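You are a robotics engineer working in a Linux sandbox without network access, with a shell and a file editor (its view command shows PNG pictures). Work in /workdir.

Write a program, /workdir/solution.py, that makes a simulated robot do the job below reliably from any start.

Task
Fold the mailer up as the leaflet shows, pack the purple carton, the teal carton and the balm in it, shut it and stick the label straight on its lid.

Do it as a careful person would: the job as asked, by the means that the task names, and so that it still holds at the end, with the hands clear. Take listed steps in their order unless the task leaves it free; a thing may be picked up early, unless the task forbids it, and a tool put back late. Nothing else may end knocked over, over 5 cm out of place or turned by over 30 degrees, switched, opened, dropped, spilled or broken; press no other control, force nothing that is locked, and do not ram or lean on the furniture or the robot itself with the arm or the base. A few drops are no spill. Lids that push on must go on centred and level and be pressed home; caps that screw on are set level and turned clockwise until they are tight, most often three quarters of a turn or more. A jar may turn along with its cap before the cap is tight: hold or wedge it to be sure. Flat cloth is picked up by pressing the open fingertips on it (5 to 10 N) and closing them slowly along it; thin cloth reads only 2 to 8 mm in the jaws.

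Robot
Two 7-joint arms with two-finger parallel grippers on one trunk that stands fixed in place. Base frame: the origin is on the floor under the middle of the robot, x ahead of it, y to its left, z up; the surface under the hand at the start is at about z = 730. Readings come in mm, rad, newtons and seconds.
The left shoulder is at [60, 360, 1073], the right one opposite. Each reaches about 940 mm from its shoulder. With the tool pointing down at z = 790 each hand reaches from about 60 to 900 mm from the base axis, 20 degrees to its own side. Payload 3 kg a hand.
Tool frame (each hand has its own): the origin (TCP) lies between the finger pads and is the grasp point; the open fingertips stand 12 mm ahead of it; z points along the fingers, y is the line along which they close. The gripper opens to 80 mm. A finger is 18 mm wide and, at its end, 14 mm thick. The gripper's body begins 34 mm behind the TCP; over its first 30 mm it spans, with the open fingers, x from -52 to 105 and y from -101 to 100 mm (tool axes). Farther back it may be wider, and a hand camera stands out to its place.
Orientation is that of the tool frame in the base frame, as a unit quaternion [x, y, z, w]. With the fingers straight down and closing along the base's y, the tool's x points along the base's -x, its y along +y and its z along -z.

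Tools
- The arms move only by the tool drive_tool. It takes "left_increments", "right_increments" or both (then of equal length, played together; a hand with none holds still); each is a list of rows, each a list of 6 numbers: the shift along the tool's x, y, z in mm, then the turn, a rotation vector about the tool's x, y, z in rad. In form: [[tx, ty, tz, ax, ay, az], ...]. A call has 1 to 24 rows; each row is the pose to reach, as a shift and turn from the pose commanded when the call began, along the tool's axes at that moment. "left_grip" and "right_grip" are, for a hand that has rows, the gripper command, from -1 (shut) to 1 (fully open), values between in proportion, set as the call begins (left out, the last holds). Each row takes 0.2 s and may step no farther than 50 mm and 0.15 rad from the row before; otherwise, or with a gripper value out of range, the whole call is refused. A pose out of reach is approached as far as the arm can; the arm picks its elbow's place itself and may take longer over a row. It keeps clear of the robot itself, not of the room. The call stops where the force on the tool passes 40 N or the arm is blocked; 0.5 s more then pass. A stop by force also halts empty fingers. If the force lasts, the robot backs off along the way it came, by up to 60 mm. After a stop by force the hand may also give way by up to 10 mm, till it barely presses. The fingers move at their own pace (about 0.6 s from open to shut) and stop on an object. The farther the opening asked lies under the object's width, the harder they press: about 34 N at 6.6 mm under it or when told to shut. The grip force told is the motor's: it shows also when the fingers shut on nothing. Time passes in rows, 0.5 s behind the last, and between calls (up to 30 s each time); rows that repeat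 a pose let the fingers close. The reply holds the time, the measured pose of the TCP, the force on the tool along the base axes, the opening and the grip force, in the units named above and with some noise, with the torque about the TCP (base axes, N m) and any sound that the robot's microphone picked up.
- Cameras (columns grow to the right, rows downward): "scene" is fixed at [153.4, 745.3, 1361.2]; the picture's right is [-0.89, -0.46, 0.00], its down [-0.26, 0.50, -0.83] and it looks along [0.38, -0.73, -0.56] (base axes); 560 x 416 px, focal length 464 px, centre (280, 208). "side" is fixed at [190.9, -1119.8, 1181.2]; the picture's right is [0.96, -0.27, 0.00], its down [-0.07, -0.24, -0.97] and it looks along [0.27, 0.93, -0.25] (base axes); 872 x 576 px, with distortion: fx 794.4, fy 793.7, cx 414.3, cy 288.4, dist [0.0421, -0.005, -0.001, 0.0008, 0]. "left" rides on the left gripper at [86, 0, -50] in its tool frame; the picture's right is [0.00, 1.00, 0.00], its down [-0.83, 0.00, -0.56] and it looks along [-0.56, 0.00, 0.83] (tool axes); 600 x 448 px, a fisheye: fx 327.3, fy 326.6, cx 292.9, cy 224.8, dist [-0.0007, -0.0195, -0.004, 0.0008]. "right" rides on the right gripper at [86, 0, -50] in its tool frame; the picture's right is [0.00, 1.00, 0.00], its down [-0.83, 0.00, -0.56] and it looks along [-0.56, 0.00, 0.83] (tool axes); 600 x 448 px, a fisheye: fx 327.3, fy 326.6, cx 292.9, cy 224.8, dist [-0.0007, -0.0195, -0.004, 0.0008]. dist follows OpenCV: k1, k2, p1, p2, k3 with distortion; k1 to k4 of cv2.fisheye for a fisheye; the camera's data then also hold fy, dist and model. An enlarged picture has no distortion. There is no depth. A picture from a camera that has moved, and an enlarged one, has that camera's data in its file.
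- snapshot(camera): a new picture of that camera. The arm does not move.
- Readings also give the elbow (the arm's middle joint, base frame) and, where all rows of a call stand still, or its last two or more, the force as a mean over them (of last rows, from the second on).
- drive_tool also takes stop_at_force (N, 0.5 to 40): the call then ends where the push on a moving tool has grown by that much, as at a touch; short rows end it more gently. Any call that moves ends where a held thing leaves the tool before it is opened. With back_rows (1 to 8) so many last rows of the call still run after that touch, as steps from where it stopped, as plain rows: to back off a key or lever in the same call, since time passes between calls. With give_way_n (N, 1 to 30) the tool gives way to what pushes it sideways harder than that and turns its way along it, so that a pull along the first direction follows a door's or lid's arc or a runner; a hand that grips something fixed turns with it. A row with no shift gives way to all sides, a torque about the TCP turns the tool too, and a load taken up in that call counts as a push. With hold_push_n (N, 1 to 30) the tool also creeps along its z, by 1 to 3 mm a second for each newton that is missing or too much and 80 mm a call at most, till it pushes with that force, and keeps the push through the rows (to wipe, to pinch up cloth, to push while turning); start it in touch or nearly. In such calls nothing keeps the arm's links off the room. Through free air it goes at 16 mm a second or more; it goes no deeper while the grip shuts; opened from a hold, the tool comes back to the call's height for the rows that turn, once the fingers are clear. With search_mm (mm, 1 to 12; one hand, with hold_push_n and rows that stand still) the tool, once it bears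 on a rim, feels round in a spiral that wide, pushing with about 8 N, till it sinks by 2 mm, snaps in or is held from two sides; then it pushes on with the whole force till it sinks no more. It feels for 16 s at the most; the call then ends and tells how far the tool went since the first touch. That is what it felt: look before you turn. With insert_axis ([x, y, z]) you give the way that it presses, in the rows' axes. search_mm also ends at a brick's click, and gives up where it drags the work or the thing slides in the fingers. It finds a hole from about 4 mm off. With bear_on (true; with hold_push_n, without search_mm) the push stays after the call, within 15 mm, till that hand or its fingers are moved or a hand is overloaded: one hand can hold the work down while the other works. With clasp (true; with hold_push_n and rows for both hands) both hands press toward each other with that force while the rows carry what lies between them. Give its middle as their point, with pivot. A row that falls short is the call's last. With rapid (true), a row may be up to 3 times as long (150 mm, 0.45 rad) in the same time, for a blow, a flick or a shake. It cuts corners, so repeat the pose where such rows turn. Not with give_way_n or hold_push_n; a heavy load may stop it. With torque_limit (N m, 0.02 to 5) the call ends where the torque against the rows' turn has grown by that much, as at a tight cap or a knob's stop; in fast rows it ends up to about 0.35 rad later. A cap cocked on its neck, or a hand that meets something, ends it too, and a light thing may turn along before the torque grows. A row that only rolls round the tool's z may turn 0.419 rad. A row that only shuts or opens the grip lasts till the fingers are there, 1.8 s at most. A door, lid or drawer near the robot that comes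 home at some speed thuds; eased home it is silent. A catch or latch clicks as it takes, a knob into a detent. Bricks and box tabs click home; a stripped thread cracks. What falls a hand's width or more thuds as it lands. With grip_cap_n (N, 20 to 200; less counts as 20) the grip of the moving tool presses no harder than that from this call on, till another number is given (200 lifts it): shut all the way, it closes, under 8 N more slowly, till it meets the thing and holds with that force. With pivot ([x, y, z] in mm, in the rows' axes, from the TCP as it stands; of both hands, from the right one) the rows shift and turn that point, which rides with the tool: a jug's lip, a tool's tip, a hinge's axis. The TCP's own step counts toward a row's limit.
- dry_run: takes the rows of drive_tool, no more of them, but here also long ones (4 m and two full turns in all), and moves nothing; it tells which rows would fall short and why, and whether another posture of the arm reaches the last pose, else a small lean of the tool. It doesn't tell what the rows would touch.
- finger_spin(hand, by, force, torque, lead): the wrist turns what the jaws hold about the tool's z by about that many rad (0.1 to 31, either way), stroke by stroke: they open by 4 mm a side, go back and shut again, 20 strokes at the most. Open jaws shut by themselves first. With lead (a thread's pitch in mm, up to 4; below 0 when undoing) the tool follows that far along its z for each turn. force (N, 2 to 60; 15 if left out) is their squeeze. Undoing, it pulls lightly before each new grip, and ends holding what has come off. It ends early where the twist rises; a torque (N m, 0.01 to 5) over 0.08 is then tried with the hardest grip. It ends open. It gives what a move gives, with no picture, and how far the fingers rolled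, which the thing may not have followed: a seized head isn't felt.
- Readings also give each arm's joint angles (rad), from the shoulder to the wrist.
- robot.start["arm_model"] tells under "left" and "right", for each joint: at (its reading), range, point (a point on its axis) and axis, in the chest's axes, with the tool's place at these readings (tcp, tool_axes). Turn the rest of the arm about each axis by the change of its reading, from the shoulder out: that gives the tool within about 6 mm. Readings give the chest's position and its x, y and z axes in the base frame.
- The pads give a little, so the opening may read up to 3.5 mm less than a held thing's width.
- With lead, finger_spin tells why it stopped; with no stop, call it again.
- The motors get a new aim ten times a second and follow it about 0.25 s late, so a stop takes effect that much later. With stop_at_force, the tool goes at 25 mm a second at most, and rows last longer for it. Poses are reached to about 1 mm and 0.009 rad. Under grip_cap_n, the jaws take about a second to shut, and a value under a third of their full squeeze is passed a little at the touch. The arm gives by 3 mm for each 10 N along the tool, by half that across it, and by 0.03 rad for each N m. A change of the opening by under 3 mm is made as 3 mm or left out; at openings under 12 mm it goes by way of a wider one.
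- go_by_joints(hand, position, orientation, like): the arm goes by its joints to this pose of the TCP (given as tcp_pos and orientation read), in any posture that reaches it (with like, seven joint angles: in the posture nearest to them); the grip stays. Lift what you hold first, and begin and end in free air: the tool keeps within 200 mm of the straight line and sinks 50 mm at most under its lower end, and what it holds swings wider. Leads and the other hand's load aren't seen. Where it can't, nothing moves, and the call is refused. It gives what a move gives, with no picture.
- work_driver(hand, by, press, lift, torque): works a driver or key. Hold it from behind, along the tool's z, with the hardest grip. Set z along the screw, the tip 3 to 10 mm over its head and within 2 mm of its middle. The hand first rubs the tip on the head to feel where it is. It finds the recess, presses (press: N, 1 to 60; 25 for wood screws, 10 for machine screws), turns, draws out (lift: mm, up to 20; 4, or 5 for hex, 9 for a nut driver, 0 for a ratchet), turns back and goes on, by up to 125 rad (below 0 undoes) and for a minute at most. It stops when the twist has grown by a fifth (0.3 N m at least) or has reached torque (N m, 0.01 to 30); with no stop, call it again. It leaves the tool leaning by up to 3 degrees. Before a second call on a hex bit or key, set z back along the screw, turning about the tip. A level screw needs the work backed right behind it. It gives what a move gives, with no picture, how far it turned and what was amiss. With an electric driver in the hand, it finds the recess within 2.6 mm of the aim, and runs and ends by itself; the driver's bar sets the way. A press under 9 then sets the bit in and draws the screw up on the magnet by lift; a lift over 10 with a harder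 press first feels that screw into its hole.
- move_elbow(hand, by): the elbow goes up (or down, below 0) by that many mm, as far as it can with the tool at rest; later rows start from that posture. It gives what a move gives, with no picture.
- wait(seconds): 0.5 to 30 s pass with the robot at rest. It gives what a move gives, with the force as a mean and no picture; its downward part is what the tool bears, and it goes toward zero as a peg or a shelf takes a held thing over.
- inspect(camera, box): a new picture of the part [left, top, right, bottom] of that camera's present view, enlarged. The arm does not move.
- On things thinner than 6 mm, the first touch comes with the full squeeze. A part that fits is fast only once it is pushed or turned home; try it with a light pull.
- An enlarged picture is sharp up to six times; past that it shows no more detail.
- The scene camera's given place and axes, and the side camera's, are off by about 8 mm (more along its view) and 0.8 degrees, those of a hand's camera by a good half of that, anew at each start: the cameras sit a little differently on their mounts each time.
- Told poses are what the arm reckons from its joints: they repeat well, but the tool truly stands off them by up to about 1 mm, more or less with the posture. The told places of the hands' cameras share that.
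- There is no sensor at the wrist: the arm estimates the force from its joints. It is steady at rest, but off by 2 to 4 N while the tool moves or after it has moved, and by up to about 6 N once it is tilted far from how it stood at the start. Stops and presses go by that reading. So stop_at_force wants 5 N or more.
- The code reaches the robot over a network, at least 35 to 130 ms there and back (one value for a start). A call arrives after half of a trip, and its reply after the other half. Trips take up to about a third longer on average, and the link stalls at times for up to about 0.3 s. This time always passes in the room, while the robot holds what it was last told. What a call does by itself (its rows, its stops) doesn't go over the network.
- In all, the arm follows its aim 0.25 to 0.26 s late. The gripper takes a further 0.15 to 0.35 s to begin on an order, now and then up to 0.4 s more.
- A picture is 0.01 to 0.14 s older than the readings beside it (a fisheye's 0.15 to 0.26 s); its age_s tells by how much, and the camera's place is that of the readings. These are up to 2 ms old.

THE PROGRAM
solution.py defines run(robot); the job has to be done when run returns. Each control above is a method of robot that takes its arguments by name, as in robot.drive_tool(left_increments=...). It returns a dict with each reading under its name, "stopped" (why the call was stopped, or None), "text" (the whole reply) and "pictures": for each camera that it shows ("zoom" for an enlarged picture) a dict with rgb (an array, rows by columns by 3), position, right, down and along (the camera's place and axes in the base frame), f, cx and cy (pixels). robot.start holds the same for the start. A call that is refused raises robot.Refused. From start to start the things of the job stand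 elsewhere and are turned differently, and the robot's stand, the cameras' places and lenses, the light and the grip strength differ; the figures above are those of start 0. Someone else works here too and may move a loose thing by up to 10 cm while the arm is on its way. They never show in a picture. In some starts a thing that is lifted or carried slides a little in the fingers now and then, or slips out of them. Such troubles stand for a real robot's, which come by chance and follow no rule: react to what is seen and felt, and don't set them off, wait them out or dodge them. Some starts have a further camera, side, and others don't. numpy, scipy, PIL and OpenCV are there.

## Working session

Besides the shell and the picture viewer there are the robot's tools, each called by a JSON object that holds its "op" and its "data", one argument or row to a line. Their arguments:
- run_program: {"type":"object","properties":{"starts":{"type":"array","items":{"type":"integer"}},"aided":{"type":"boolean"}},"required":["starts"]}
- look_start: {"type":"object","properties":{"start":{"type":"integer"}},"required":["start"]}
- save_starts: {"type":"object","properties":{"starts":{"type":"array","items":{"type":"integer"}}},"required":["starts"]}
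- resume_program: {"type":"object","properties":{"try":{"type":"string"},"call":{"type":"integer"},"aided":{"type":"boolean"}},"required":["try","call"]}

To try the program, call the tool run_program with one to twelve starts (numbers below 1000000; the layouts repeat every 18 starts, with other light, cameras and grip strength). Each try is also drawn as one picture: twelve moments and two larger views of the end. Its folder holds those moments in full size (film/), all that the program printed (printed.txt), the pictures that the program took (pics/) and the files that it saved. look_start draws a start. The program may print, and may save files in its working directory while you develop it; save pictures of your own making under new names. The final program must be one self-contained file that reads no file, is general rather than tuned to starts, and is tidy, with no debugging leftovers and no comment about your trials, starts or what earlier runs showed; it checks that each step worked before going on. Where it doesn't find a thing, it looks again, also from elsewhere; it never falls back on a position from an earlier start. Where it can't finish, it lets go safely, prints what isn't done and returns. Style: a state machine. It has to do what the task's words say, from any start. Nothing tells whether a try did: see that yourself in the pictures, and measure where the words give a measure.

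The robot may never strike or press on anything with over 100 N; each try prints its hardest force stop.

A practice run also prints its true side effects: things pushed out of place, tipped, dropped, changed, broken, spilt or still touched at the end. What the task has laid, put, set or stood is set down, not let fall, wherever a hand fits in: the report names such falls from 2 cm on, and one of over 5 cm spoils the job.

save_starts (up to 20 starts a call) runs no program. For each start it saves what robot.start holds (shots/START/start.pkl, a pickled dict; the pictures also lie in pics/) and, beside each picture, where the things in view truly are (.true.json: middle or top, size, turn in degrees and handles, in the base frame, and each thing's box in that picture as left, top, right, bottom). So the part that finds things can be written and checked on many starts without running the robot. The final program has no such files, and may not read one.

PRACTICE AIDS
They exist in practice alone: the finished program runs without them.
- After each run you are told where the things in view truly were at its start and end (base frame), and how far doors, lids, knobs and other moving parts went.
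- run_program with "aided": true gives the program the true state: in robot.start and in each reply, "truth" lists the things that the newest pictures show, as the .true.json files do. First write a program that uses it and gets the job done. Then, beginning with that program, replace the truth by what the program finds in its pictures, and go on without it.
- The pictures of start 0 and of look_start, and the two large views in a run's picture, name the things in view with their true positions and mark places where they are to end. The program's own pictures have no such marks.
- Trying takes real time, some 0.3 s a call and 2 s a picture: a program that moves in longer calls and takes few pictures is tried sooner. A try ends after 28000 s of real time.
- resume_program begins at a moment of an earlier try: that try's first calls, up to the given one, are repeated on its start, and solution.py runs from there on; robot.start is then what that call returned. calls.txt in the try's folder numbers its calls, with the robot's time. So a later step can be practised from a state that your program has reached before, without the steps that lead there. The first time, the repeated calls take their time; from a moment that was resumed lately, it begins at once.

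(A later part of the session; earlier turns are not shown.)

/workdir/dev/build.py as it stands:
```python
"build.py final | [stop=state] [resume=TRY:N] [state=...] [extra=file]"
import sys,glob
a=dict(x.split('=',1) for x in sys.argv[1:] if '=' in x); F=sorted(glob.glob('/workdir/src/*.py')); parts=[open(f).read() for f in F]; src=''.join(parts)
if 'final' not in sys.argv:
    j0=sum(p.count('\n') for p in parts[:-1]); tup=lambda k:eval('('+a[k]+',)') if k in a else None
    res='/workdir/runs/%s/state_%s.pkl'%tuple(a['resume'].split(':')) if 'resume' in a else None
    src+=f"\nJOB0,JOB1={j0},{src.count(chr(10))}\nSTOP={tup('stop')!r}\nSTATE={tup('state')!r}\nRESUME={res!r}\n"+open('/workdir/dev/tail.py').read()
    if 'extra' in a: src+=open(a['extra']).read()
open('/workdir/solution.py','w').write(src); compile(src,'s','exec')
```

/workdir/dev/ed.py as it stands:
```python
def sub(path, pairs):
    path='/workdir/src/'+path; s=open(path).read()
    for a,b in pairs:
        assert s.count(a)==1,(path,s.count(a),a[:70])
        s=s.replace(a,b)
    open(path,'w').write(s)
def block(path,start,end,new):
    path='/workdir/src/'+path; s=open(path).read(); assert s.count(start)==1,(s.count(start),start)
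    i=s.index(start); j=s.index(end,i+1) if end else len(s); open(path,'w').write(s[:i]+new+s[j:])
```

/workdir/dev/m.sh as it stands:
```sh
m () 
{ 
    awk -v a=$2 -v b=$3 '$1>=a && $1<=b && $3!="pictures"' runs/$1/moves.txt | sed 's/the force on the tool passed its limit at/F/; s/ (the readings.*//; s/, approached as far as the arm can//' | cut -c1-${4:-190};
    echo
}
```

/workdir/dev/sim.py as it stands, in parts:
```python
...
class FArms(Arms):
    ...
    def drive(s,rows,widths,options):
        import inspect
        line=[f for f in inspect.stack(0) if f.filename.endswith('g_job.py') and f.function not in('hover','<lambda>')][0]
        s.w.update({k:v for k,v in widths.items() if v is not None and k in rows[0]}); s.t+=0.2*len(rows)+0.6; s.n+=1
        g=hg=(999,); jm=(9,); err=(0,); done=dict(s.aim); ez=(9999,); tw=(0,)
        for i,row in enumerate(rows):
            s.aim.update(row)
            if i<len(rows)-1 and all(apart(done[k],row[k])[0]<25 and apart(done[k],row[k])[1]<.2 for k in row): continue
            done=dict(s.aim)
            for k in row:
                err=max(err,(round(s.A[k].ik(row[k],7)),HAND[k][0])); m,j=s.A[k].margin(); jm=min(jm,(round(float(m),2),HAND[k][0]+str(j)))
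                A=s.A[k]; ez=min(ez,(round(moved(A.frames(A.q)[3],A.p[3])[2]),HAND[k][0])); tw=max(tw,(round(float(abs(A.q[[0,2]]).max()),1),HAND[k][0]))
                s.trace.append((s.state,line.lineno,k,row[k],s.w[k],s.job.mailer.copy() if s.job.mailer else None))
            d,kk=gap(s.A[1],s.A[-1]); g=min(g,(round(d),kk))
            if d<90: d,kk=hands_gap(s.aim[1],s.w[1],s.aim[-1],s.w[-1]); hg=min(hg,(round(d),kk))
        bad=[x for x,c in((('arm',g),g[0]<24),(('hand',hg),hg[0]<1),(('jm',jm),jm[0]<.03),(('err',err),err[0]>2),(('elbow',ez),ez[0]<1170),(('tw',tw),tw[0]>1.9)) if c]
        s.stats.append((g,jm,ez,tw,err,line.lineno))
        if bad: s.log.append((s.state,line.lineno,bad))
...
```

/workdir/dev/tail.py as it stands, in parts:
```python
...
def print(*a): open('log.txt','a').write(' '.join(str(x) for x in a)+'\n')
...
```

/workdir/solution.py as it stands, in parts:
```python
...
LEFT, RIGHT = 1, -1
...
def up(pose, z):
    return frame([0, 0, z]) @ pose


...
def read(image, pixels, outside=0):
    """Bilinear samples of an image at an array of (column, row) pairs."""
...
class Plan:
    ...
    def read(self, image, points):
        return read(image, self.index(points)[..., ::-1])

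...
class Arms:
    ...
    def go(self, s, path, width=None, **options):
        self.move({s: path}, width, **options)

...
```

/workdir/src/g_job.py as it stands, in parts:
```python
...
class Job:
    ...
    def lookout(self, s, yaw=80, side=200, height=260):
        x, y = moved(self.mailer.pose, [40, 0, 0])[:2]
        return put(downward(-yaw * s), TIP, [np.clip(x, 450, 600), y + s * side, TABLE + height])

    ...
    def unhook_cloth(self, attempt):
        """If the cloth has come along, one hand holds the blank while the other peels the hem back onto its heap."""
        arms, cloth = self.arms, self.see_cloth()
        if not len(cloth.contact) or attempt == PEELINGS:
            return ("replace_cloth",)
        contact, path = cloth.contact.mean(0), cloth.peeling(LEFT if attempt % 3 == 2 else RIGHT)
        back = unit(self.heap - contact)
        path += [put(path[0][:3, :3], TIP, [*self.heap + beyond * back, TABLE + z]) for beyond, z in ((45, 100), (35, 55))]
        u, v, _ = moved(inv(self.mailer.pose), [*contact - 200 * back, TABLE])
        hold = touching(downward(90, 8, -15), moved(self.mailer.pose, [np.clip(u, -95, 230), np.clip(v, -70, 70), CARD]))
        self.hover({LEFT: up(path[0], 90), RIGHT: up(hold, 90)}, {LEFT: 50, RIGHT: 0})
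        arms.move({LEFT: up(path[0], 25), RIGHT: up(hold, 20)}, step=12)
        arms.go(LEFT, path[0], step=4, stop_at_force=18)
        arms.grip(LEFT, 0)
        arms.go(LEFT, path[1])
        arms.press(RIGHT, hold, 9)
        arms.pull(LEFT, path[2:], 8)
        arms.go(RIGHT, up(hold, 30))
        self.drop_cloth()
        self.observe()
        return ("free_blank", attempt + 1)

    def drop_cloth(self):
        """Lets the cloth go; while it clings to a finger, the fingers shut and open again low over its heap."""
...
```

```bash
cd /workdir; for d in runs/118*; do echo -n "$d: "; grep '^   cloth' $d/log.txt | awk '{printf "%s:%s ", $2,$3}'; grep -h '^   !\|^[a-z]' $d/log.txt | cut -c1-100; echo; done; python - <<'E'
import glob,re,numpy as np
for d in sorted(glob.glob('runs/118*')):
    print(d); o=''
    L=[l for l in open(d+'/moves.txt') if ' unhook_cloth ' in l]
    from collections import Counter
    n=Counter(l.split()[3] for l in L).most_common(1)[0][0]; n=int(n)
    for l in L:
        w=l.split(); m=re.search(r'([LR])\[(.*?)\] F\[(.*?)\] w(\S+)',l)
        if not m: continue
        F=np.array(m.group(3).split(),float); k=int(w[3])
        if k==n-3: h=f"{w[0]} pinch {m.group(2)} w{m.group(4)}"
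        if k==n: o+=' %.0f'%np.linalg.norm(F)
        if k==n+1: print('  ',h,'|',o); o=''
E
```

```text
runs/118_start101: 19:30 35:29 76:23 116:23 143:24 182:21 231:13 277:0 280:0    ! 122 unhook_cloth 233 stopped in row 7 (left hand): the force on the tool changed by as much as 
   ! 188 unhook_cloth 233 stopped in row 7 (left hand): the force on the tool changed by as much as 
   ! 237 unhook_cloth 233 stopped in row 7 (left hand): the force on the tool changed by as much as 

runs/118_start103: 19:16 35:8 82:28 122:10 165:0 168:0    ! 128 unhook_cloth 233 stopped in row 7 (left hand): the force on the tool changed by as much as 

runs/118_start119: 19:31 35:29 76:23 106:28 159:20 202:0 205:0 220:0    ! 82 unhook_cloth 233 stopped in row 7 (left hand): the force on the tool changed by as much as w
   ! 93 unhook_cloth 237 stopped in row 2 (left hand): the held thing left the tool; the commanded p
unhook_cloth: the arm was stopped: stopped in row 2 (left hand): the held thing left the tool; the c
   ! 165 unhook_cloth 233 stopped in row 7 (left hand): the force on the tool changed by as much as 
   ! 207 replace_cloth 268 stopped in row 12 (left hand): the force on the tool changed by as much a

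runs/118_start121: 19:16 35:8 83:0 86:0 
runs/118_start139: 19:17 35:9 83:0 86:0 
runs/118_start148: 19:21 35:19 76:3 135:0 138:0    ! 82 unhook_cloth 233 stopped in row 7 (left hand): the force on the tool changed by as much as w
   ! 119 withdraw 105 right hand out of reach, approached as far as the arm can: row 3 (row 3: the a
unhook_cloth: a pose is out of reach
   ! 123 release 48 right hand out of reach, approached as far as the arm can: row 1 (row 1: the arm
   ! 124 release 52 right hand out of reach, approached as far as the arm can: row 1 (row 1: the arm
   ! 125 release 54 right hand out of reach, approached as far as the arm can: row 1

runs/118_start155: 19:30 35:29 75:14 130:16 178:18 223:0 226:0    ! 86 unhook_cloth 233 stopped in row 7 (left hand): the force on the tool changed by as much as w
   ! 149 unhook_cloth 237 stopped in row 2 (right hand): the force on the tool passed its limit at 4

runs/118_start157: 19:16 35:8 82:27 122:8 179:0 182:0    ! 88 unhook_cloth 233 stopped in row 7 (left hand): the force on the tool changed by as much as w
   ! 128 unhook_cloth 233 stopped in row 7 (left hand): the force on the tool changed by as much as 
   ! 164 withdraw 105 right hand out of reach, approached as far as the arm can: row 4 (row 4: the a
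unhook_cloth: a pose is out of reach
   ! 168 release 48 right hand out of reach, approached as far as the arm can: row 1 (row 1: the arm
   ! 169 release 52 right hand out of reach, approached as far as the arm can: row 1 (row 1: the arm
   ! 170 release 54 right hand out of reach, approached as far as the arm can: row 1

runs/118_start101
   42 pinch 77 213 4 w3.2 |  1 2 2 2 6 12
   83 pinch 74 239 4 w4.0 |  2 3 8 12
   123 pinch -50 246 8 w6.8 |  1 1 6 8
   150 pinch 78 228 6 w8.0 |  2 2 5 10
   189 pinch 74 220 11 w7.2 |  1 0 1 1 2 2 2 2 3 5 9
   238 pinch -37 245 9 w4.0 |  1 1 1 1 1 1 1 1 2 0 2 1 1 2 3 1 1 0 1 1 2 1 1 2
runs/118_start103
   42 pinch 62 251 4 w4.8 |  2 3 4 2 3 5 5 4 4 6 10
   89 pinch 76 212 4 w3.5 |  2 1 2 4 3 3 2 2 1 2 1 1 2 2 2 2 2 2
   129 pinch -67 241 7 w4.8 |  1 2 2 2 1 1 3 2 2 3 2 1 2 2 2 2 2 2 2 4 2
runs/118_start119
   42 pinch 77 212 4 w3.0 |  1 1 2 2 4 12
   113 pinch 79 220 3 w6.7 |  3 2 4 4 6 7 1 1 1 2 1 1 1 2 1 1 2 2 2 4 5 4 1 2 2
   166 pinch -59 242 8 w8.1 |  1 2 2 3 2 1 2 2 2 2 1 2 2 2 1 2 1 2 1 2 3
runs/118_start121
   42 pinch 60 250 4 w4.3 |  2 2 3 3 1 2 2 1 1 0 2 2 2 2 1 3 3 3 2 1 0 2 2 2 2 1
runs/118_start139
   42 pinch 63 248 3 w4.6 |  2 2 3 2 2 3 1 2 2 2 3 2 2 2 3 3 3 1 3 3 2 2 3 4 2 2
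runs/118_start148
   42 pinch 206 -158 4 w2.6 |  1 1 1 1 2 1 2 1 2 2 1 0 0 1 0 3 4 4 4
   83 pinch 277 -113 7 w4.6 |  1 2 3 2 2 2 1 2 2 2 1 1 2 2 1 2 2 2 1 0 3 1 4 3 2
runs/118_start155
   42 pinch 80 214 4 w3.4 |  1 4 2 1 1 3 1 2 2 1 1 2 2 1 2 2 2 3
   87 pinch 20 254 10 w0.8 |  1 4 1 3 3 1 2 3 2 4 2 2 2 2 2 2 2 1 2 4 0 2 3 4 3 3 2 2
   142 pinch -55 241 8 w4.2 |  5 7 7 2 16 10
   185 pinch 40 260 4 w4.6 |  2 2 2 1 3 4 3 2 4 2 1 3 2 1 3 1 1 2 2 2 2 3 4
runs/118_start157
   42 pinch 63 249 4 w4.3 |  4 4 3 2 5 4 5 6 5 6 12
   89 pinch 74 210 4 w3.6 |  1 2 4 2 3 2 1 1 4 1 3 2 3 4 3 1 2 1
   129 pinch -72 222 6 w4.1 |  1 2 2 3 2 2 2 3 3 2 2 3 2 2 3 3 3 2 2 2 1 3 3 3
```

```bash
cd /workdir; . dev/m.sh; m 118_start157 160 174 260; m 118_start148 117 128 260
```

```text
162 198 withdraw 101  L[98 391 225] F[2 -1 0] w79.9
163 202 withdraw 102  L[1 196 260] F[2 -1 2] w79.9 q[-0.15, -0.38, 0.09, 2.67, 0.04, 0.86, -1.49]
164 204 withdraw 105  L[1 196 260] F[2 0 1] w79.9 R[-109 74 168] F[1 0 -2] w79.9 right hand out of reach: row 4 (row 4: the arm would meet the other arm; short by 21.0 mm and 0.0 rad)
167 205 release 44  R[-109 74 168] F[1 0 -2] w79.9
168 205 release 48  R[-109 74 168] F[1 0 -3] w79.9 right hand out of reach: row 1 (row 1: the arm would meet the other arm; short by 17.0 mm and 0.0 rad)
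169 206 release 52  R[-109 74 168] F[1 0 -2] w79.9 right hand out of reach: row 1 (row 1: the arm would meet the other arm; short by 17.0 mm and 0.0 rad)
170 207 release 54  R[-109 74 168] F[0 0 0] w79.9 right hand out of reach: row 1
171 211 release 55  R[258 -714 308] F[1 2 -1] w79.9 q[-0.5, -0.22, 0.05, 2.38, 0.01, 0.98, -1.33]
172 214 withdraw 105  L[1 197 260] F[1 -1 0] w79.9 R[97 -192 260] F[1 0 -1] w79.9
173 216 withdraw 108  R[97 -192 260] F[1 -1 -1] w79.9 q[0.02, 0.01, 0.7, 2.25, -0.0, 0.88, -0.67]

117 139 withdraw 101  L[360 -235 225] F[1 -1 0] w80.1
118 142 withdraw 102  L[222 -88 260] F[1 -3 1] w80.1 q[0.04, -0.39, -0.1, 2.67, -0.05, 0.86, -1.42]
119 144 withdraw 105  L[222 -88 260] F[1 -1 2] w80.1 R[223 80 148] F[1 -2 0] w80.1 right hand out of reach: row 3 (row 3: the arm would meet the other arm; short by 4.0 mm and 0.0 rad)
122 144 release 44  R[224 80 148] F[1 -1 -1] w80.1
123 145 release 48  R[223 79 149] F[2 -1 -1] w80.1 right hand out of reach: row 1 (row 1: the arm would meet the other arm; short by 24.0 mm and 0.0 rad)
124 146 release 52  R[223 79 149] F[1 -1 -1] w80.1 right hand out of reach: row 1 (row 1: the arm would meet the other arm; short by 25.0 mm and 0.0 rad)
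125 147 release 54  R[224 80 148] F[1 1 -1] w80.1 right hand out of reach: row 1
126 150 release 55  R[-683 178 308] F[2 0 0] w80.1 q[-0.49, -0.22, 0.05, 2.37, 0.01, 0.99, -1.33]
127 154 withdraw 105  L[222 -88 260] F[0 0 0] w80.1 R[-158 37 260] F[2 0 0] w80.1
128 155 withdraw 108  L[222 -88 260] F[0 -1 0] w80.1 q[0.04, -0.39, -0.1, 2.67, -0.05, 0.86, -1.42]
```

```bash
cd /workdir; python - <<'E'
exec(open('/workdir/dev/ed.py').read())
sub('g_job.py',[("        arms.go(RIGHT, up(hold, 30))\n        self.drop_cloth()","        arms.go(RIGHT, [up(hold, 30), self.lookout(RIGHT)])\n        self.drop_cloth()")])
E
python dev/build.py; cp -r src bak/src_119; tail -c 300 solution.py; grep -n '^STOP' solution.py
```

```text
,s.robot.tr.get('pink towel',{}).get('centre')); return c
Dev.see_cloth=_lc
_fr=fit_rectangle
def fit_rectangle(*a,**k):
    r=_fr(*a,**k); detail('   rect',r[0],'%.2f'%r[1]); return r
_si=Good.share_in
def _share(s,*a): r=_si(s,*a); detail('   share',s.name,'%.2f'%r); return r
Good.share_in=_share
1887:STOP=None
```

```bash
cd /workdir; cat src/c_vision.py
```

```text
# ------------------------------------------------------------------------------------- seeing

BOARD, MAT = 0.165, -0.135  # their chroma, (R - G) / (R + G), in white light
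PINK, GREEN = 0.065, -0.05  # the limits that tell them from the rest
TRAY = 6.0  # thickness of the tray that the goods stand on
LABEL, LABEL_HEIGHT = (90.0, 60.0), 75.0
FEEDER = rectangle(-50, 100, -62, 62)  # in the label's frame, whose x runs from the free end inward


def hand_boxes(width):
    """Boxes (x0, x1, y0, y1, z0, z1) in the tool frame that make up a hand."""
    boxes = [(-21, 21, -98, 98, -46, -34), (-31, 31, -102, 102, -100, -46)]
    for s in (1, -1):
        for half, thick, z0, z1 in ((9, FINGER, -5.5, 12), (10.5, 18, -14, -5.5), (10.5, 25, -34, -14)):
            boxes.append((-half, half, *sorted((s * width / 2, s * (width / 2 + thick))), z0, z1))
    return boxes


def box_edges(box, n=6):
    corners = np.array([(x, y, z) for x in box[:2] for y in box[2:4] for z in box[4:]], float)
    return np.vstack([np.linspace(corners[i], corners[i | bit], n)
                      for i in range(8) for bit in (1, 2, 4) if not i & bit])


def read(image, pixels, outside=0):
    """Bilinear samples of an image at an array of (column, row) pairs."""
    flat = pixels.reshape(-1, 2).astype(np.float32)
    rows = max(1, -(-len(flat) // 4096))
    grid = np.resize(flat, (rows, -(-len(flat) // rows) or 1, 2))
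    values = cv2.remap(image, grid, None, cv2.INTER_LINEAR, borderValue=outside)
    return values.reshape(-1, *image.shape[2:])[:len(flat)].reshape(pixels.shape[:-1] + image.shape[2:])


def chroma_of(rgb):
    return (rgb[..., 0] - rgb[..., 1]) / (rgb[..., 0] + rgb[..., 1] + 20)


def red_gain(rgb):
    """The factor on red that takes the colour cast out of a picture of the blank on the mat."""
    chroma, casts = chroma_of(rgb[::3, ::3]), np.arange(-0.12, 0.12, 0.004)
    board, mat = (np.exp(-((chroma.reshape(-1, 1) - casts - usual) / 0.02) ** 2).sum(0) for usual in (BOARD, MAT))
    return math.exp(-2.2 * casts[(board * mat).argmax()])


class View:
    """One picture of a hand's fisheye camera.

    `mounts` holds each camera's offset on its hand and `gains` its white balance, which its first picture sets.
    """

    def __init__(self, picture, side, hands, mounts, gains):
        self.side, self.mounts = side, mounts
        self.told = frame(picture["position"], np.column_stack([picture[k] for k in ("right", "down", "along")]))
        self.scale = np.array([picture["f"], picture.get("fy", picture["f"])])
        self.centre, self.lens = np.array([picture["cx"], picture["cy"]]), np.array(picture["dist"], float)
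        self.rgb = cv2.GaussianBlur(np.asarray(picture["rgb"], np.float32), (0, 0), 0.6)
        if side not in gains:
            gains[side] = red_gain(self.rgb)
        self.rgb[..., 0] *= np.interp(self.rgb[..., 0], [240, 254], [gains[side], max(gains[side], 1.04)])
        self.redness, self.chroma = self.rgb[..., 0] - self.rgb[..., 1], chroma_of(self.rgb)
        self.clear = self.unhidden(hands)
        mat = self.rgb[(self.chroma < GREEN) & (self.clear > 0)]
        self.tone = np.log((self.rgb + 5) / (np.median(mat if len(mat) > 500 else self.rgb[self.clear > 0], 0) + 5))

    @property
    def camera(self):
        offset = self.mounts[self.side]
        return self.told @ frame(offset[:3], cv2.Rodrigues(np.radians(offset[3:]))[0])

    def project(self, points):
        local = moved(inv(self.camera), points)
        radius = np.hypot(local[..., 0], local[..., 1]) + 1e-9
        angle = np.minimum(np.arctan2(radius, local[..., 2]), 1.45)
        bent = angle * np.polyval([*self.lens[::-1], 1], angle ** 2)
        return local[..., :2] * (bent / radius)[..., None] * self.scale + self.centre

    def unhidden(self, hands):
        """1 where the picture shows the room, 0 on the hands and outside the lens's circle."""
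        rows, columns = np.indices(self.chroma.shape)
        clear = (np.hypot(columns - self.centre[0], rows - self.centre[1]) < self.scale[0] * 0.98).astype(np.uint8)
        for side, (pose, width) in hands.items():
            boxes = hand_boxes(width) + [(-52, 105, -22, 22, -85, -42), (-50, 50, -50, 50, -290, -100)] * (side != self.side)
            for box in boxes:
                points = moved(pose, box_edges(box))
                points = points[moved(inv(self.camera), points)[:, 2] > 15]
                if len(points) > 2:
                    cv2.fillConvexPoly(clear, cv2.convexHull(self.project(points).astype(np.int32)), 0)
        return cv2.erode(clear, np.ones((13, 13), np.uint8), borderValue=0).astype(np.float32)

    def sees(self, pixels):
        return read(self.clear, pixels) > 0.99

    def draped(self, pose, width):
        """Whether something pink covers a fingertip of the camera's own hand."""
        tips = [[(9, s * (width / 2 + y), z) for y in (3, 7, 11) for z in (-4, 2, 8)] for s in (1, -1)]
        return np.median(read(self.chroma, self.project(moved(pose, tips))), 1).max() > 2 * PINK

    def silhouette(self, mailer):
        mask = np.zeros(self.chroma.shape, np.uint8)
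        for name, pose in mailer.frames().items():
            corners = np.array(PANELS[name].outline, float)
            ring = np.linspace(corners, np.roll(corners, -1, 0), 8, endpoint=False, axis=1).reshape(-1, 2)
            for z in (0, CARD):
                cv2.fillPoly(mask, [np.round(self.project(moved(pose, at_height(ring, z))) * 8).astype(np.int32)], 1, shift=3)
        return mask.astype(np.float32)

    def gradient(self, points, normals):
        """How many pixels each point's image moves along its normal for a mm along x, y and z."""
        here = self.project(points)
        return np.stack([((self.project(points + 0.1 * axis) - here) * normals).sum(1) / 0.1 for axis in np.eye(3)], 1)

    def image_normals(self, points, outward, tangents):
        pixels = self.project(points)
        along = self.project(points + tangents) - pixels
        normals = along[:, ::-1] * (1, -1) / (np.linalg.norm(along, axis=1, keepdims=True) + 1e-9)
        return pixels, normals * np.sign(((self.project(points + outward) - pixels) * normals).sum(1))[:, None]


def steepest_fall(image, pixels, normals, reach, allowed=None):
    """Offset along each normal at which an image falls most steeply, and that fall per pixel."""
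    steps = np.arange(-reach - 1, reach + 1.25, 0.5)
    profile = read(image, pixels[:, None] + steps[:, None] * normals[:, None])
    fall = profile[:, :-2] - profile[:, 2:]
    inner = fall[:, 1:-1]
    peaks = (inner >= fall[:, :-2]) & (inner >= fall[:, 2:])
    steps = steps[2:-2]
    if allowed:
        peaks &= allowed(pixels[:, None] + steps[:, None] * normals[:, None], normals[:, None])
    best = (inner * peaks * (1 - 0.3 * np.abs(steps) / reach)).argmax(1)
    rows = np.arange(len(best))
    a, b, c = (fall[rows, best + k] for k in range(3))
    return steps[best] + np.clip(0.25 * (a - c) / np.minimum(a - 2 * b + c, -1e-6), -0.25, 0.25), b * peaks[rows, best]


def open_rim(view, mailer):
    """The points of the mailer's rim that stand against the room: panels, places, image normals."""
    eye, frames = view.camera[:3, 3], mailer.frames()
    names, points, outward, tangents = [], [], [], []
    for name, panel in PANELS.items():
        pose = frames[name]
        near_face = CARD if (eye - pose[:3, 3]) @ pose[:3, 2] > CARD / 2 else 0.0
        names += [name] * len(panel.rim)
        points.append(moved(pose, at_height(panel.rim, near_face)))
        outward.append(panel.outward @ pose[:3, :2].T)
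        tangents.append(np.cross(outward[-1], pose[:3, 2]))
    points = np.vstack(points)
    pixels, normals = view.image_normals(points, np.vstack(outward), np.vstack(tangents))
    mask = view.silhouette(mailer)
    outside = np.maximum(read(mask, pixels + 4 * normals), read(mask, pixels + 7 * normals))
    index = np.flatnonzero(view.sees(pixels) & (read(mask, pixels - 3 * normals) > 0.9) & (outside < 0.1))
    return [names[i] for i in index], points[index], normals[index]


def rim_matches(view, mailer, reach):
    """The open rim, how far from each point the picture has the board's edge, and whether it has one."""
    names, points, normals = open_rim(view, mailer)

    def board_against_room(at, normal):
        inner, outer = read(view.chroma, at - 3 * normal), read(view.chroma, at + 4 * normal)
        return (inner > PINK) & (outer < np.minimum(PINK, inner - 0.08)) & view.sees(at)

    offset, fall = steepest_fall(view.redness, view.project(points), normals, reach, board_against_room)
    return names, points, normals, offset, fall > 2


class Fit:
    """The mailer fitted to the outlines in some views.

    `slack` gives, for each crease that is fitted too, how far off its guess may be. With
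    `calibrate` the cameras' places on their hands are fitted along with it.
    """

    def __init__(self, views, guess, slack=None, calibrate=False, reaches=(14, 10, 7, 5, 3, 3, 2)):
        self.mailer, self.views, slack = guess.copy(), views, slack or {}
        creases, sides = list(slack), [LEFT, RIGHT] * calibrate
        spread = np.array([15, 15, 6, *slack.values()] + [4, 4, 4, 0.5, 0.5, 0.5] * len(sides), float)
        drift = np.concatenate([np.zeros(3 + len(creases)), *(views[0].mounts[s] for s in sides)])
        for reach in reaches:
            rows, offsets = self.linearise(reach, creases, sides)
            change = np.zeros(len(spread))
            for scale in (reach, reach / 2, reach / 3, reach / 4):
                weights = 0.3 / (1 + ((offsets - rows @ change) / max(scale, 0.7)) ** 2) ** 2 / max(1, reach / 3) ** 2
                normal = rows.T @ (rows * weights[:, None]) + np.diag(spread ** -2)
                change = np.linalg.solve(normal, rows.T @ (weights * offsets) - drift / spread ** 2)
            drift += change
            self.mailer.place += change[:3]
            for name, delta in zip(creases, change[3:]):
                self.mailer.angles[name] += delta
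            for s, delta in zip(sides, change[3 + len(creases):].reshape(-1, 6)):
                views[0].mounts[s] += delta
        deviation = np.sqrt(np.diag(inv(normal)))
        self.doubt = max(deviation[0], deviation[1], 2 * deviation[2])
        self.crease_doubt = dict(zip(creases, deviation[3:]))
        self.count()

    def linearise(self, reach, creases, sides):
        frames, rows, offsets = self.mailer.frames(), [], []
        for view in self.views:
            names, points, normals, offset, found = rim_matches(view, self.mailer, reach)
            pull = view.gradient(points, normals)

            def turning(axis, centre):
                return np.radians((np.cross(axis, points - centre) * pull).sum(1))

            columns = [pull[:, 0], pull[:, 1], turning((0, 0, 1), frames["base"][:3, 3])]
            for crease in creases:
                carried = {name for name in PANELS if crease in lineage(name)}
                pose, panel = frames[crease], PANELS[crease]
                columns.append(turning(pose[:3, :3] @ panel.axis, moved(pose, panel.hinge)) * [n in carried for n in names])
            camera = view.camera
            for s in sides:
                own = float(s == view.side)
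                columns += [-own * pull @ axis for axis in camera[:3, :3].T]
                columns += [-own * turning(axis, camera[:3, 3]) for axis in camera[:3, :3].T]
            rows.append(np.column_stack(columns)[found])
            offsets.append(offset[found])
        return np.vstack(rows), np.concatenate(offsets)

    def count(self):
        """For each panel, how many rim points should show and how many do."""
        self.expected, self.matched = dict.fromkeys(PANELS, 0), dict.fromkeys(PANELS, 0)
        for view in self.views:
            names, _, _, _, found = rim_matches(view, self.mailer, 2)
            for name, hit in zip(names, found):
                self.expected[name] += 1
                self.matched[name] += int(hit)
        self.share = sum(self.matched.values()) / max(1, sum(self.expected.values()))


def best_folds(views, mailer, choices):
    """Takes from each list of possible crease angles the one whose shape covers the pink best."""
    pinks = [np.where(view.chroma > PINK, 1, -1) * view.clear for view in views]

    def cover(angles):
        surprise = sum(abs(angle - mailer.angles[name]) for name, angle in angles.items())
        shape = mailer.copy(angles=angles)
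        return sum((view.silhouette(shape) * pink).sum() for view, pink in zip(views, pinks)) - 2 * surprise

    for choice in choices:
        mailer = mailer.copy(angles=max(choice, key=cover))
    return mailer


def search_mailer(views, mailer, span=132, turn=40):
    """A rough new place for a mailer that has been moved."""
    shifts = np.array([(x, y, 0) for x in range(-span, span + 1, 11) for y in range(-span, span + 1, 11)])
    best = (-np.inf,)
    for yaw in range(-turn, turn + 1, 5):
        turned, scores = mailer.copy(mailer.place + (0, 0, yaw)), 0
        for view in views:
            _, points, normals = open_rim(view, turned)
            pull = view.gradient(points, normals)[::2]
            outward = 9 * pull / np.linalg.norm(pull, axis=1, keepdims=True)
            pink = np.where(view.chroma > PINK, 1, -1).astype(np.float32) * view.clear
            inner, outer = (read(pink, view.project(points[::2] + k * outward + shifts[:, None])) for k in (-1, 1))
            scores = scores + (inner - outer).sum(1) / max(1, len(pull))
        best = max(best, (scores.max(), *(turned.place + shifts[scores.argmax()])))
    return mailer.copy(best[1:])


class Plan:
    """A grid over the table; rows run along x and columns along y."""

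    def __init__(self, x0, x1, y0, y1, cell):
        self.origin, self.cell = np.array([x0, y0], float), cell
        self.points = np.stack(np.meshgrid(np.arange(x0, x1, cell), np.arange(y0, y1, cell), indexing="ij"), -1)
        self.shape = self.points.shape[:2]

    def index(self, points):
        return (np.asarray(points)[..., :2] - self.origin) / self.cell

    def level(self, z):
        return np.dstack([self.points, np.full(self.shape, z)])

    def paint(self, polygons):
        mask = np.zeros(self.shape, np.uint8)
        for polygon in polygons:
            cv2.fillPoly(mask, [np.round(self.index(polygon)[:, ::-1] * 8).astype(np.int32)], 1, shift=3)
        return mask

    def under(self, mailer):
        frames = mailer.frames()
        return self.paint([moved(frames[name], at_height(panel.outline, 0)) for name, panel in PANELS.items()])

    def gap(self, mask):
        """How far each cell is from a mask."""
        return cv2.distanceTransform(1 - mask, cv2.DIST_L2, 5) * self.cell

    def read(self, image, points):
        return read(image, self.index(points)[..., ::-1])

    def tally(self, views, z, feature):
        """The sum of a feature over the views that see each cell at height z, and their number."""
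        total, seen = np.zeros(self.shape, np.float32), np.zeros(self.shape, np.float32)
        for view in views:
            pixels = view.project(self.level(z))
            visible = view.sees(pixels)
            total += read(feature(view).astype(np.float32), pixels) * visible
            seen += visible
        return total, seen

    def from_above(self, views, z, feature):
        total, seen = self.tally(views, z, feature)
        return total / np.maximum(seen, 1)

    def stamp(self, polygons, yaw):
        """Polygons turned by yaw, as a kernel with their origin in its middle."""
        reach = self.cell * (max(np.linalg.norm(p, axis=1).max() for p in polygons) // self.cell + 2)
        around = Plan(-reach, reach + 1, -reach, reach + 1, self.cell)
        return around.paint([np.array(p) @ spin((0, 0, 1), yaw)[:2, :2].T for p in polygons]).astype(np.float32)

    def sweep(self, image, kernel, outside=0):
        """The sum of an image under a kernel, for the kernel's middle on each cell."""
        return cv2.filter2D(image - outside, -1, kernel, borderType=cv2.BORDER_CONSTANT) + outside * kernel.sum()

    def best_place(self, image, parts, score, yaws):
        """Score and (x, y, yaw) of the best place for a pattern; `score` gets each part's mean."""
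        best = (-np.inf,)
        for yaw in yaws:
            kernels = [self.stamp(part, yaw) for part in parts]
            scores = score(*(self.sweep(image, k / k.sum()) for k in kernels))
            cell = np.unravel_index(scores.argmax(), self.shape)
            best = max(best, (scores[cell], *self.points[cell], yaw))
        return best[0], np.array(best[1:], float)


def find_blank(views):
    """A rough place of the flat blank, by sliding its shape over the pink seen from above."""
    plan = Plan(100, 1000, -400, 750, 5)
    pink = plan.from_above(views, TABLE + CARD, lambda view: np.where(view.chroma > PINK, 1, -1))
    shape = [panel.outline for panel in PANELS.values()]
    wider = [np.array(p) + 20 * heading(a) for p in shape for a in range(0, 360, 45)]
    _, place = plan.best_place(pink, [shape, wider], lambda card, both: card - 0.66 * both, range(-180, 180, 4))
    return Mailer(*place)


def fit_rectangle(views, guess, size, z, reach=6, turns=np.arange(-6, 6.5, 1.0)):
    """Fits a level rectangle, or a block with that top, to colour edges.

    Gives (x, y, yaw) and the mean step of colour at the edges.
    """
    place, cell = np.array(guess, float), 0.5
    shifts = np.arange(-reach, reach + cell, cell)
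    best = (-np.inf, place)
    for yaw in place[2] + turns:
        pose, total, shift = on_table(*place[:2], yaw, z), 0.0, np.zeros(3)
        for axis in (0, 1):
            steps = []
            for sign, view in product((1, -1), views):
                faces_camera = sign * (inv(pose) @ view.camera)[axis, 3] > size[axis] / 2 + 15
                for depth in (0, *size[2:] * bool(faces_camera)):
                    points = np.full((2, len(shifts), 24, 3), -float(depth))
                    points[..., axis] = (sign * size[axis] / 2 + shifts + [[-1.2], [1.2]])[..., None]
                    points[..., 1 - axis] = np.linspace(-0.45, 0.45, 24) * size[1 - axis]
                    pixels = view.project(moved(pose, points))
                    if view.sees(pixels).mean() > 0.9:
                        before, after = read(view.tone, pixels)
                        quarters = (before - after).reshape(len(shifts), 4, -1, 3).mean(2)
                        steps.append(np.log(np.clip(np.linalg.norm(quarters, axis=2).min(1) + 0.04, 0, 1.2)))
            scores = np.mean(steps or [-np.inf], 0) - 0.3 * (shifts / 14) ** 2
            shift[axis] = shifts[scores.argmax()]
            total += scores.max() / 2
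        if total > best[0]:
            best = (total, np.array([*moved(pose, shift)[:2], yaw]))
    return best[1], math.exp(best[0])


class Good:
    """One of the things to pack: its size, its place across the box and its colour's likeness."""

    def __init__(self, name, size, berth, likeness):
        self.name, self.size, self.berth, self.likeness = name, size, berth, likeness
        self.place, self.top, self.lifted = None, None, False

    def hue(self, view):
        red, green, blue = np.moveaxis(view.tone, 2, 0)
        return np.clip(self.likeness(red - green, blue - green), 0, 1)

    def outline(self, margin=0):
        u, v = np.array(self.size[:2]) / 2 + margin
        return rectangle(-u, u, -v, v)

    def find(self, view, plan, mailer):
        """Looks for a block of its colour and size beside the mailer; tells whether there is one."""
        top, pattern = TABLE + TRAY + self.size[2], [[self.outline()], [self.outline(12)]]
        colour = plan.from_above([view], top, self.hue)
        colour *= 1 - plan.paint([moved(mailer.pose, at_height(rectangle(-70, 70, -100, 100), 0))])

        def sample(image, points):
            return read(image, view.project(moved(on_table(*self.place, top), at_height(points, 0))))

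        for _ in range(3):
            _, self.place = plan.best_place(colour, pattern, np.subtract, range(-90, 90, 6))
            colour[np.linalg.norm(plan.points - self.place[:2], axis=2) < 40] = 0
            on_mat = np.mean(sample(view.chroma, along_outline(self.outline(6), 5)[0]) < GREEN) > 0.85
            self.top = top - TRAY * on_mat
            self.shows(view, 14)
            if self.shows(view, 4) and sample(self.hue(view), inside_outline(self.outline(), 3)).mean() > 0.3:
                return True
        return False

    def shows(self, view, reach):
        """Whether its edges show within reach of its place, which they correct."""
        self.place, contrast = fit_rectangle([view], self.place, self.size, self.top, reach)
        return contrast > 0.25

    def share_in(self, view, mailer):
        """How much of its top shows within the box."""
        spots = moved(mailer.pose, at_height(inside_outline(rectangle(-55, 55, -85, 85), 2), CARD + self.size[2]))
        return read(self.hue(view), view.project(spots)).sum() * 4 / np.prod(self.size[:2])


def make_goods():
    """The goods in packing order. Colours are logs of red / green and blue / green, against the mat's."""
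    return [
        Good("purple carton", (74, 27, 27), -43, lambda r, b: np.minimum(r - 0.15, 1.5 * b - 0.5 * r - 0.05) / 0.25),
        Good("teal carton", (74, 27, 27), 0, lambda r, b: np.minimum.reduce(
            [(0.2 - r) / 0.12, (b - 0.02) / 0.04, (0.3 - b) / 0.1])),
        Good("balm", (70, 26, 22), 43, lambda r, b: np.minimum((r - 0.1) / 0.15, (-b - 0.5 * r - 0.02) / 0.35)),
    ]


def find_label(views, plan):
    """(x, y, yaw) of the white label on its dark feeder, or None."""
    z = TABLE + LABEL_HEIGHT
    light = plan.from_above(views, z, lambda view: np.clip(view.tone[..., 1] - 0.1, -0.6, 0.7))
    parts = [[rectangle(-42, 42, -27, 27)], [rectangle(-5, 45, 34, 54)], [rectangle(-5, 45, -54, -34)],
             [rectangle(49, 90, -50, 50)]]
    for _ in range(4):
        _, rough = plan.best_place(light, parts, lambda paper, *dark: paper - np.maximum.reduce(dark),
                                   range(-180, 180, 6))
        place, contrast = fit_rectangle(views, rough, LABEL, z, 9, np.arange(-10, 10.5))
        if contrast > 0.22:
            return fit_rectangle(views, place, LABEL, z, 3, np.arange(-2, 2.1, 0.25))[0]
        light[np.linalg.norm(plan.points - rough[:2], axis=2) < 50] = 0
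    return None


def find_table_edge(views):
    """x of the table's front edge: the fall from light to dark just before the mat begins."""
    plan = Plan(160, 700, -100, 450, 2)
    green, _ = plan.tally(views, TABLE, lambda view: (view.chroma < GREEN) & (view.tone.mean(2) > -0.7))
    solid = cv2.erode((green > 1.5).astype(np.uint8), np.ones((9, 9), np.uint8), borderValue=0)
    columns = np.flatnonzero(solid.any(0))
    if len(columns) < 30:
        return None
    mat = np.percentile(plan.points[solid.argmax(0)[columns], 0, 0], 20) - 8
    points = np.array([(mat - 16, y, TABLE) for y in range(-100, 450, 10)])
    edges = []
    for view in views:
        if view.camera[0, 3] > mat:
            pixels, normals = view.image_normals(points, np.array([-1, 0, 0]), np.array([0, 1, 0]))
            offset, fall = steepest_fall(view.rgb.mean(2), pixels, normals, 10)
            found = (fall > 8) & view.sees(pixels) & (np.abs(read(view.chroma, pixels)) < 0.12)
            edges += list((points[:, 0] + offset / view.gradient(points, normals)[:, 0])[found])
    return float(np.median(edges)) if len(edges) > 8 else None
```

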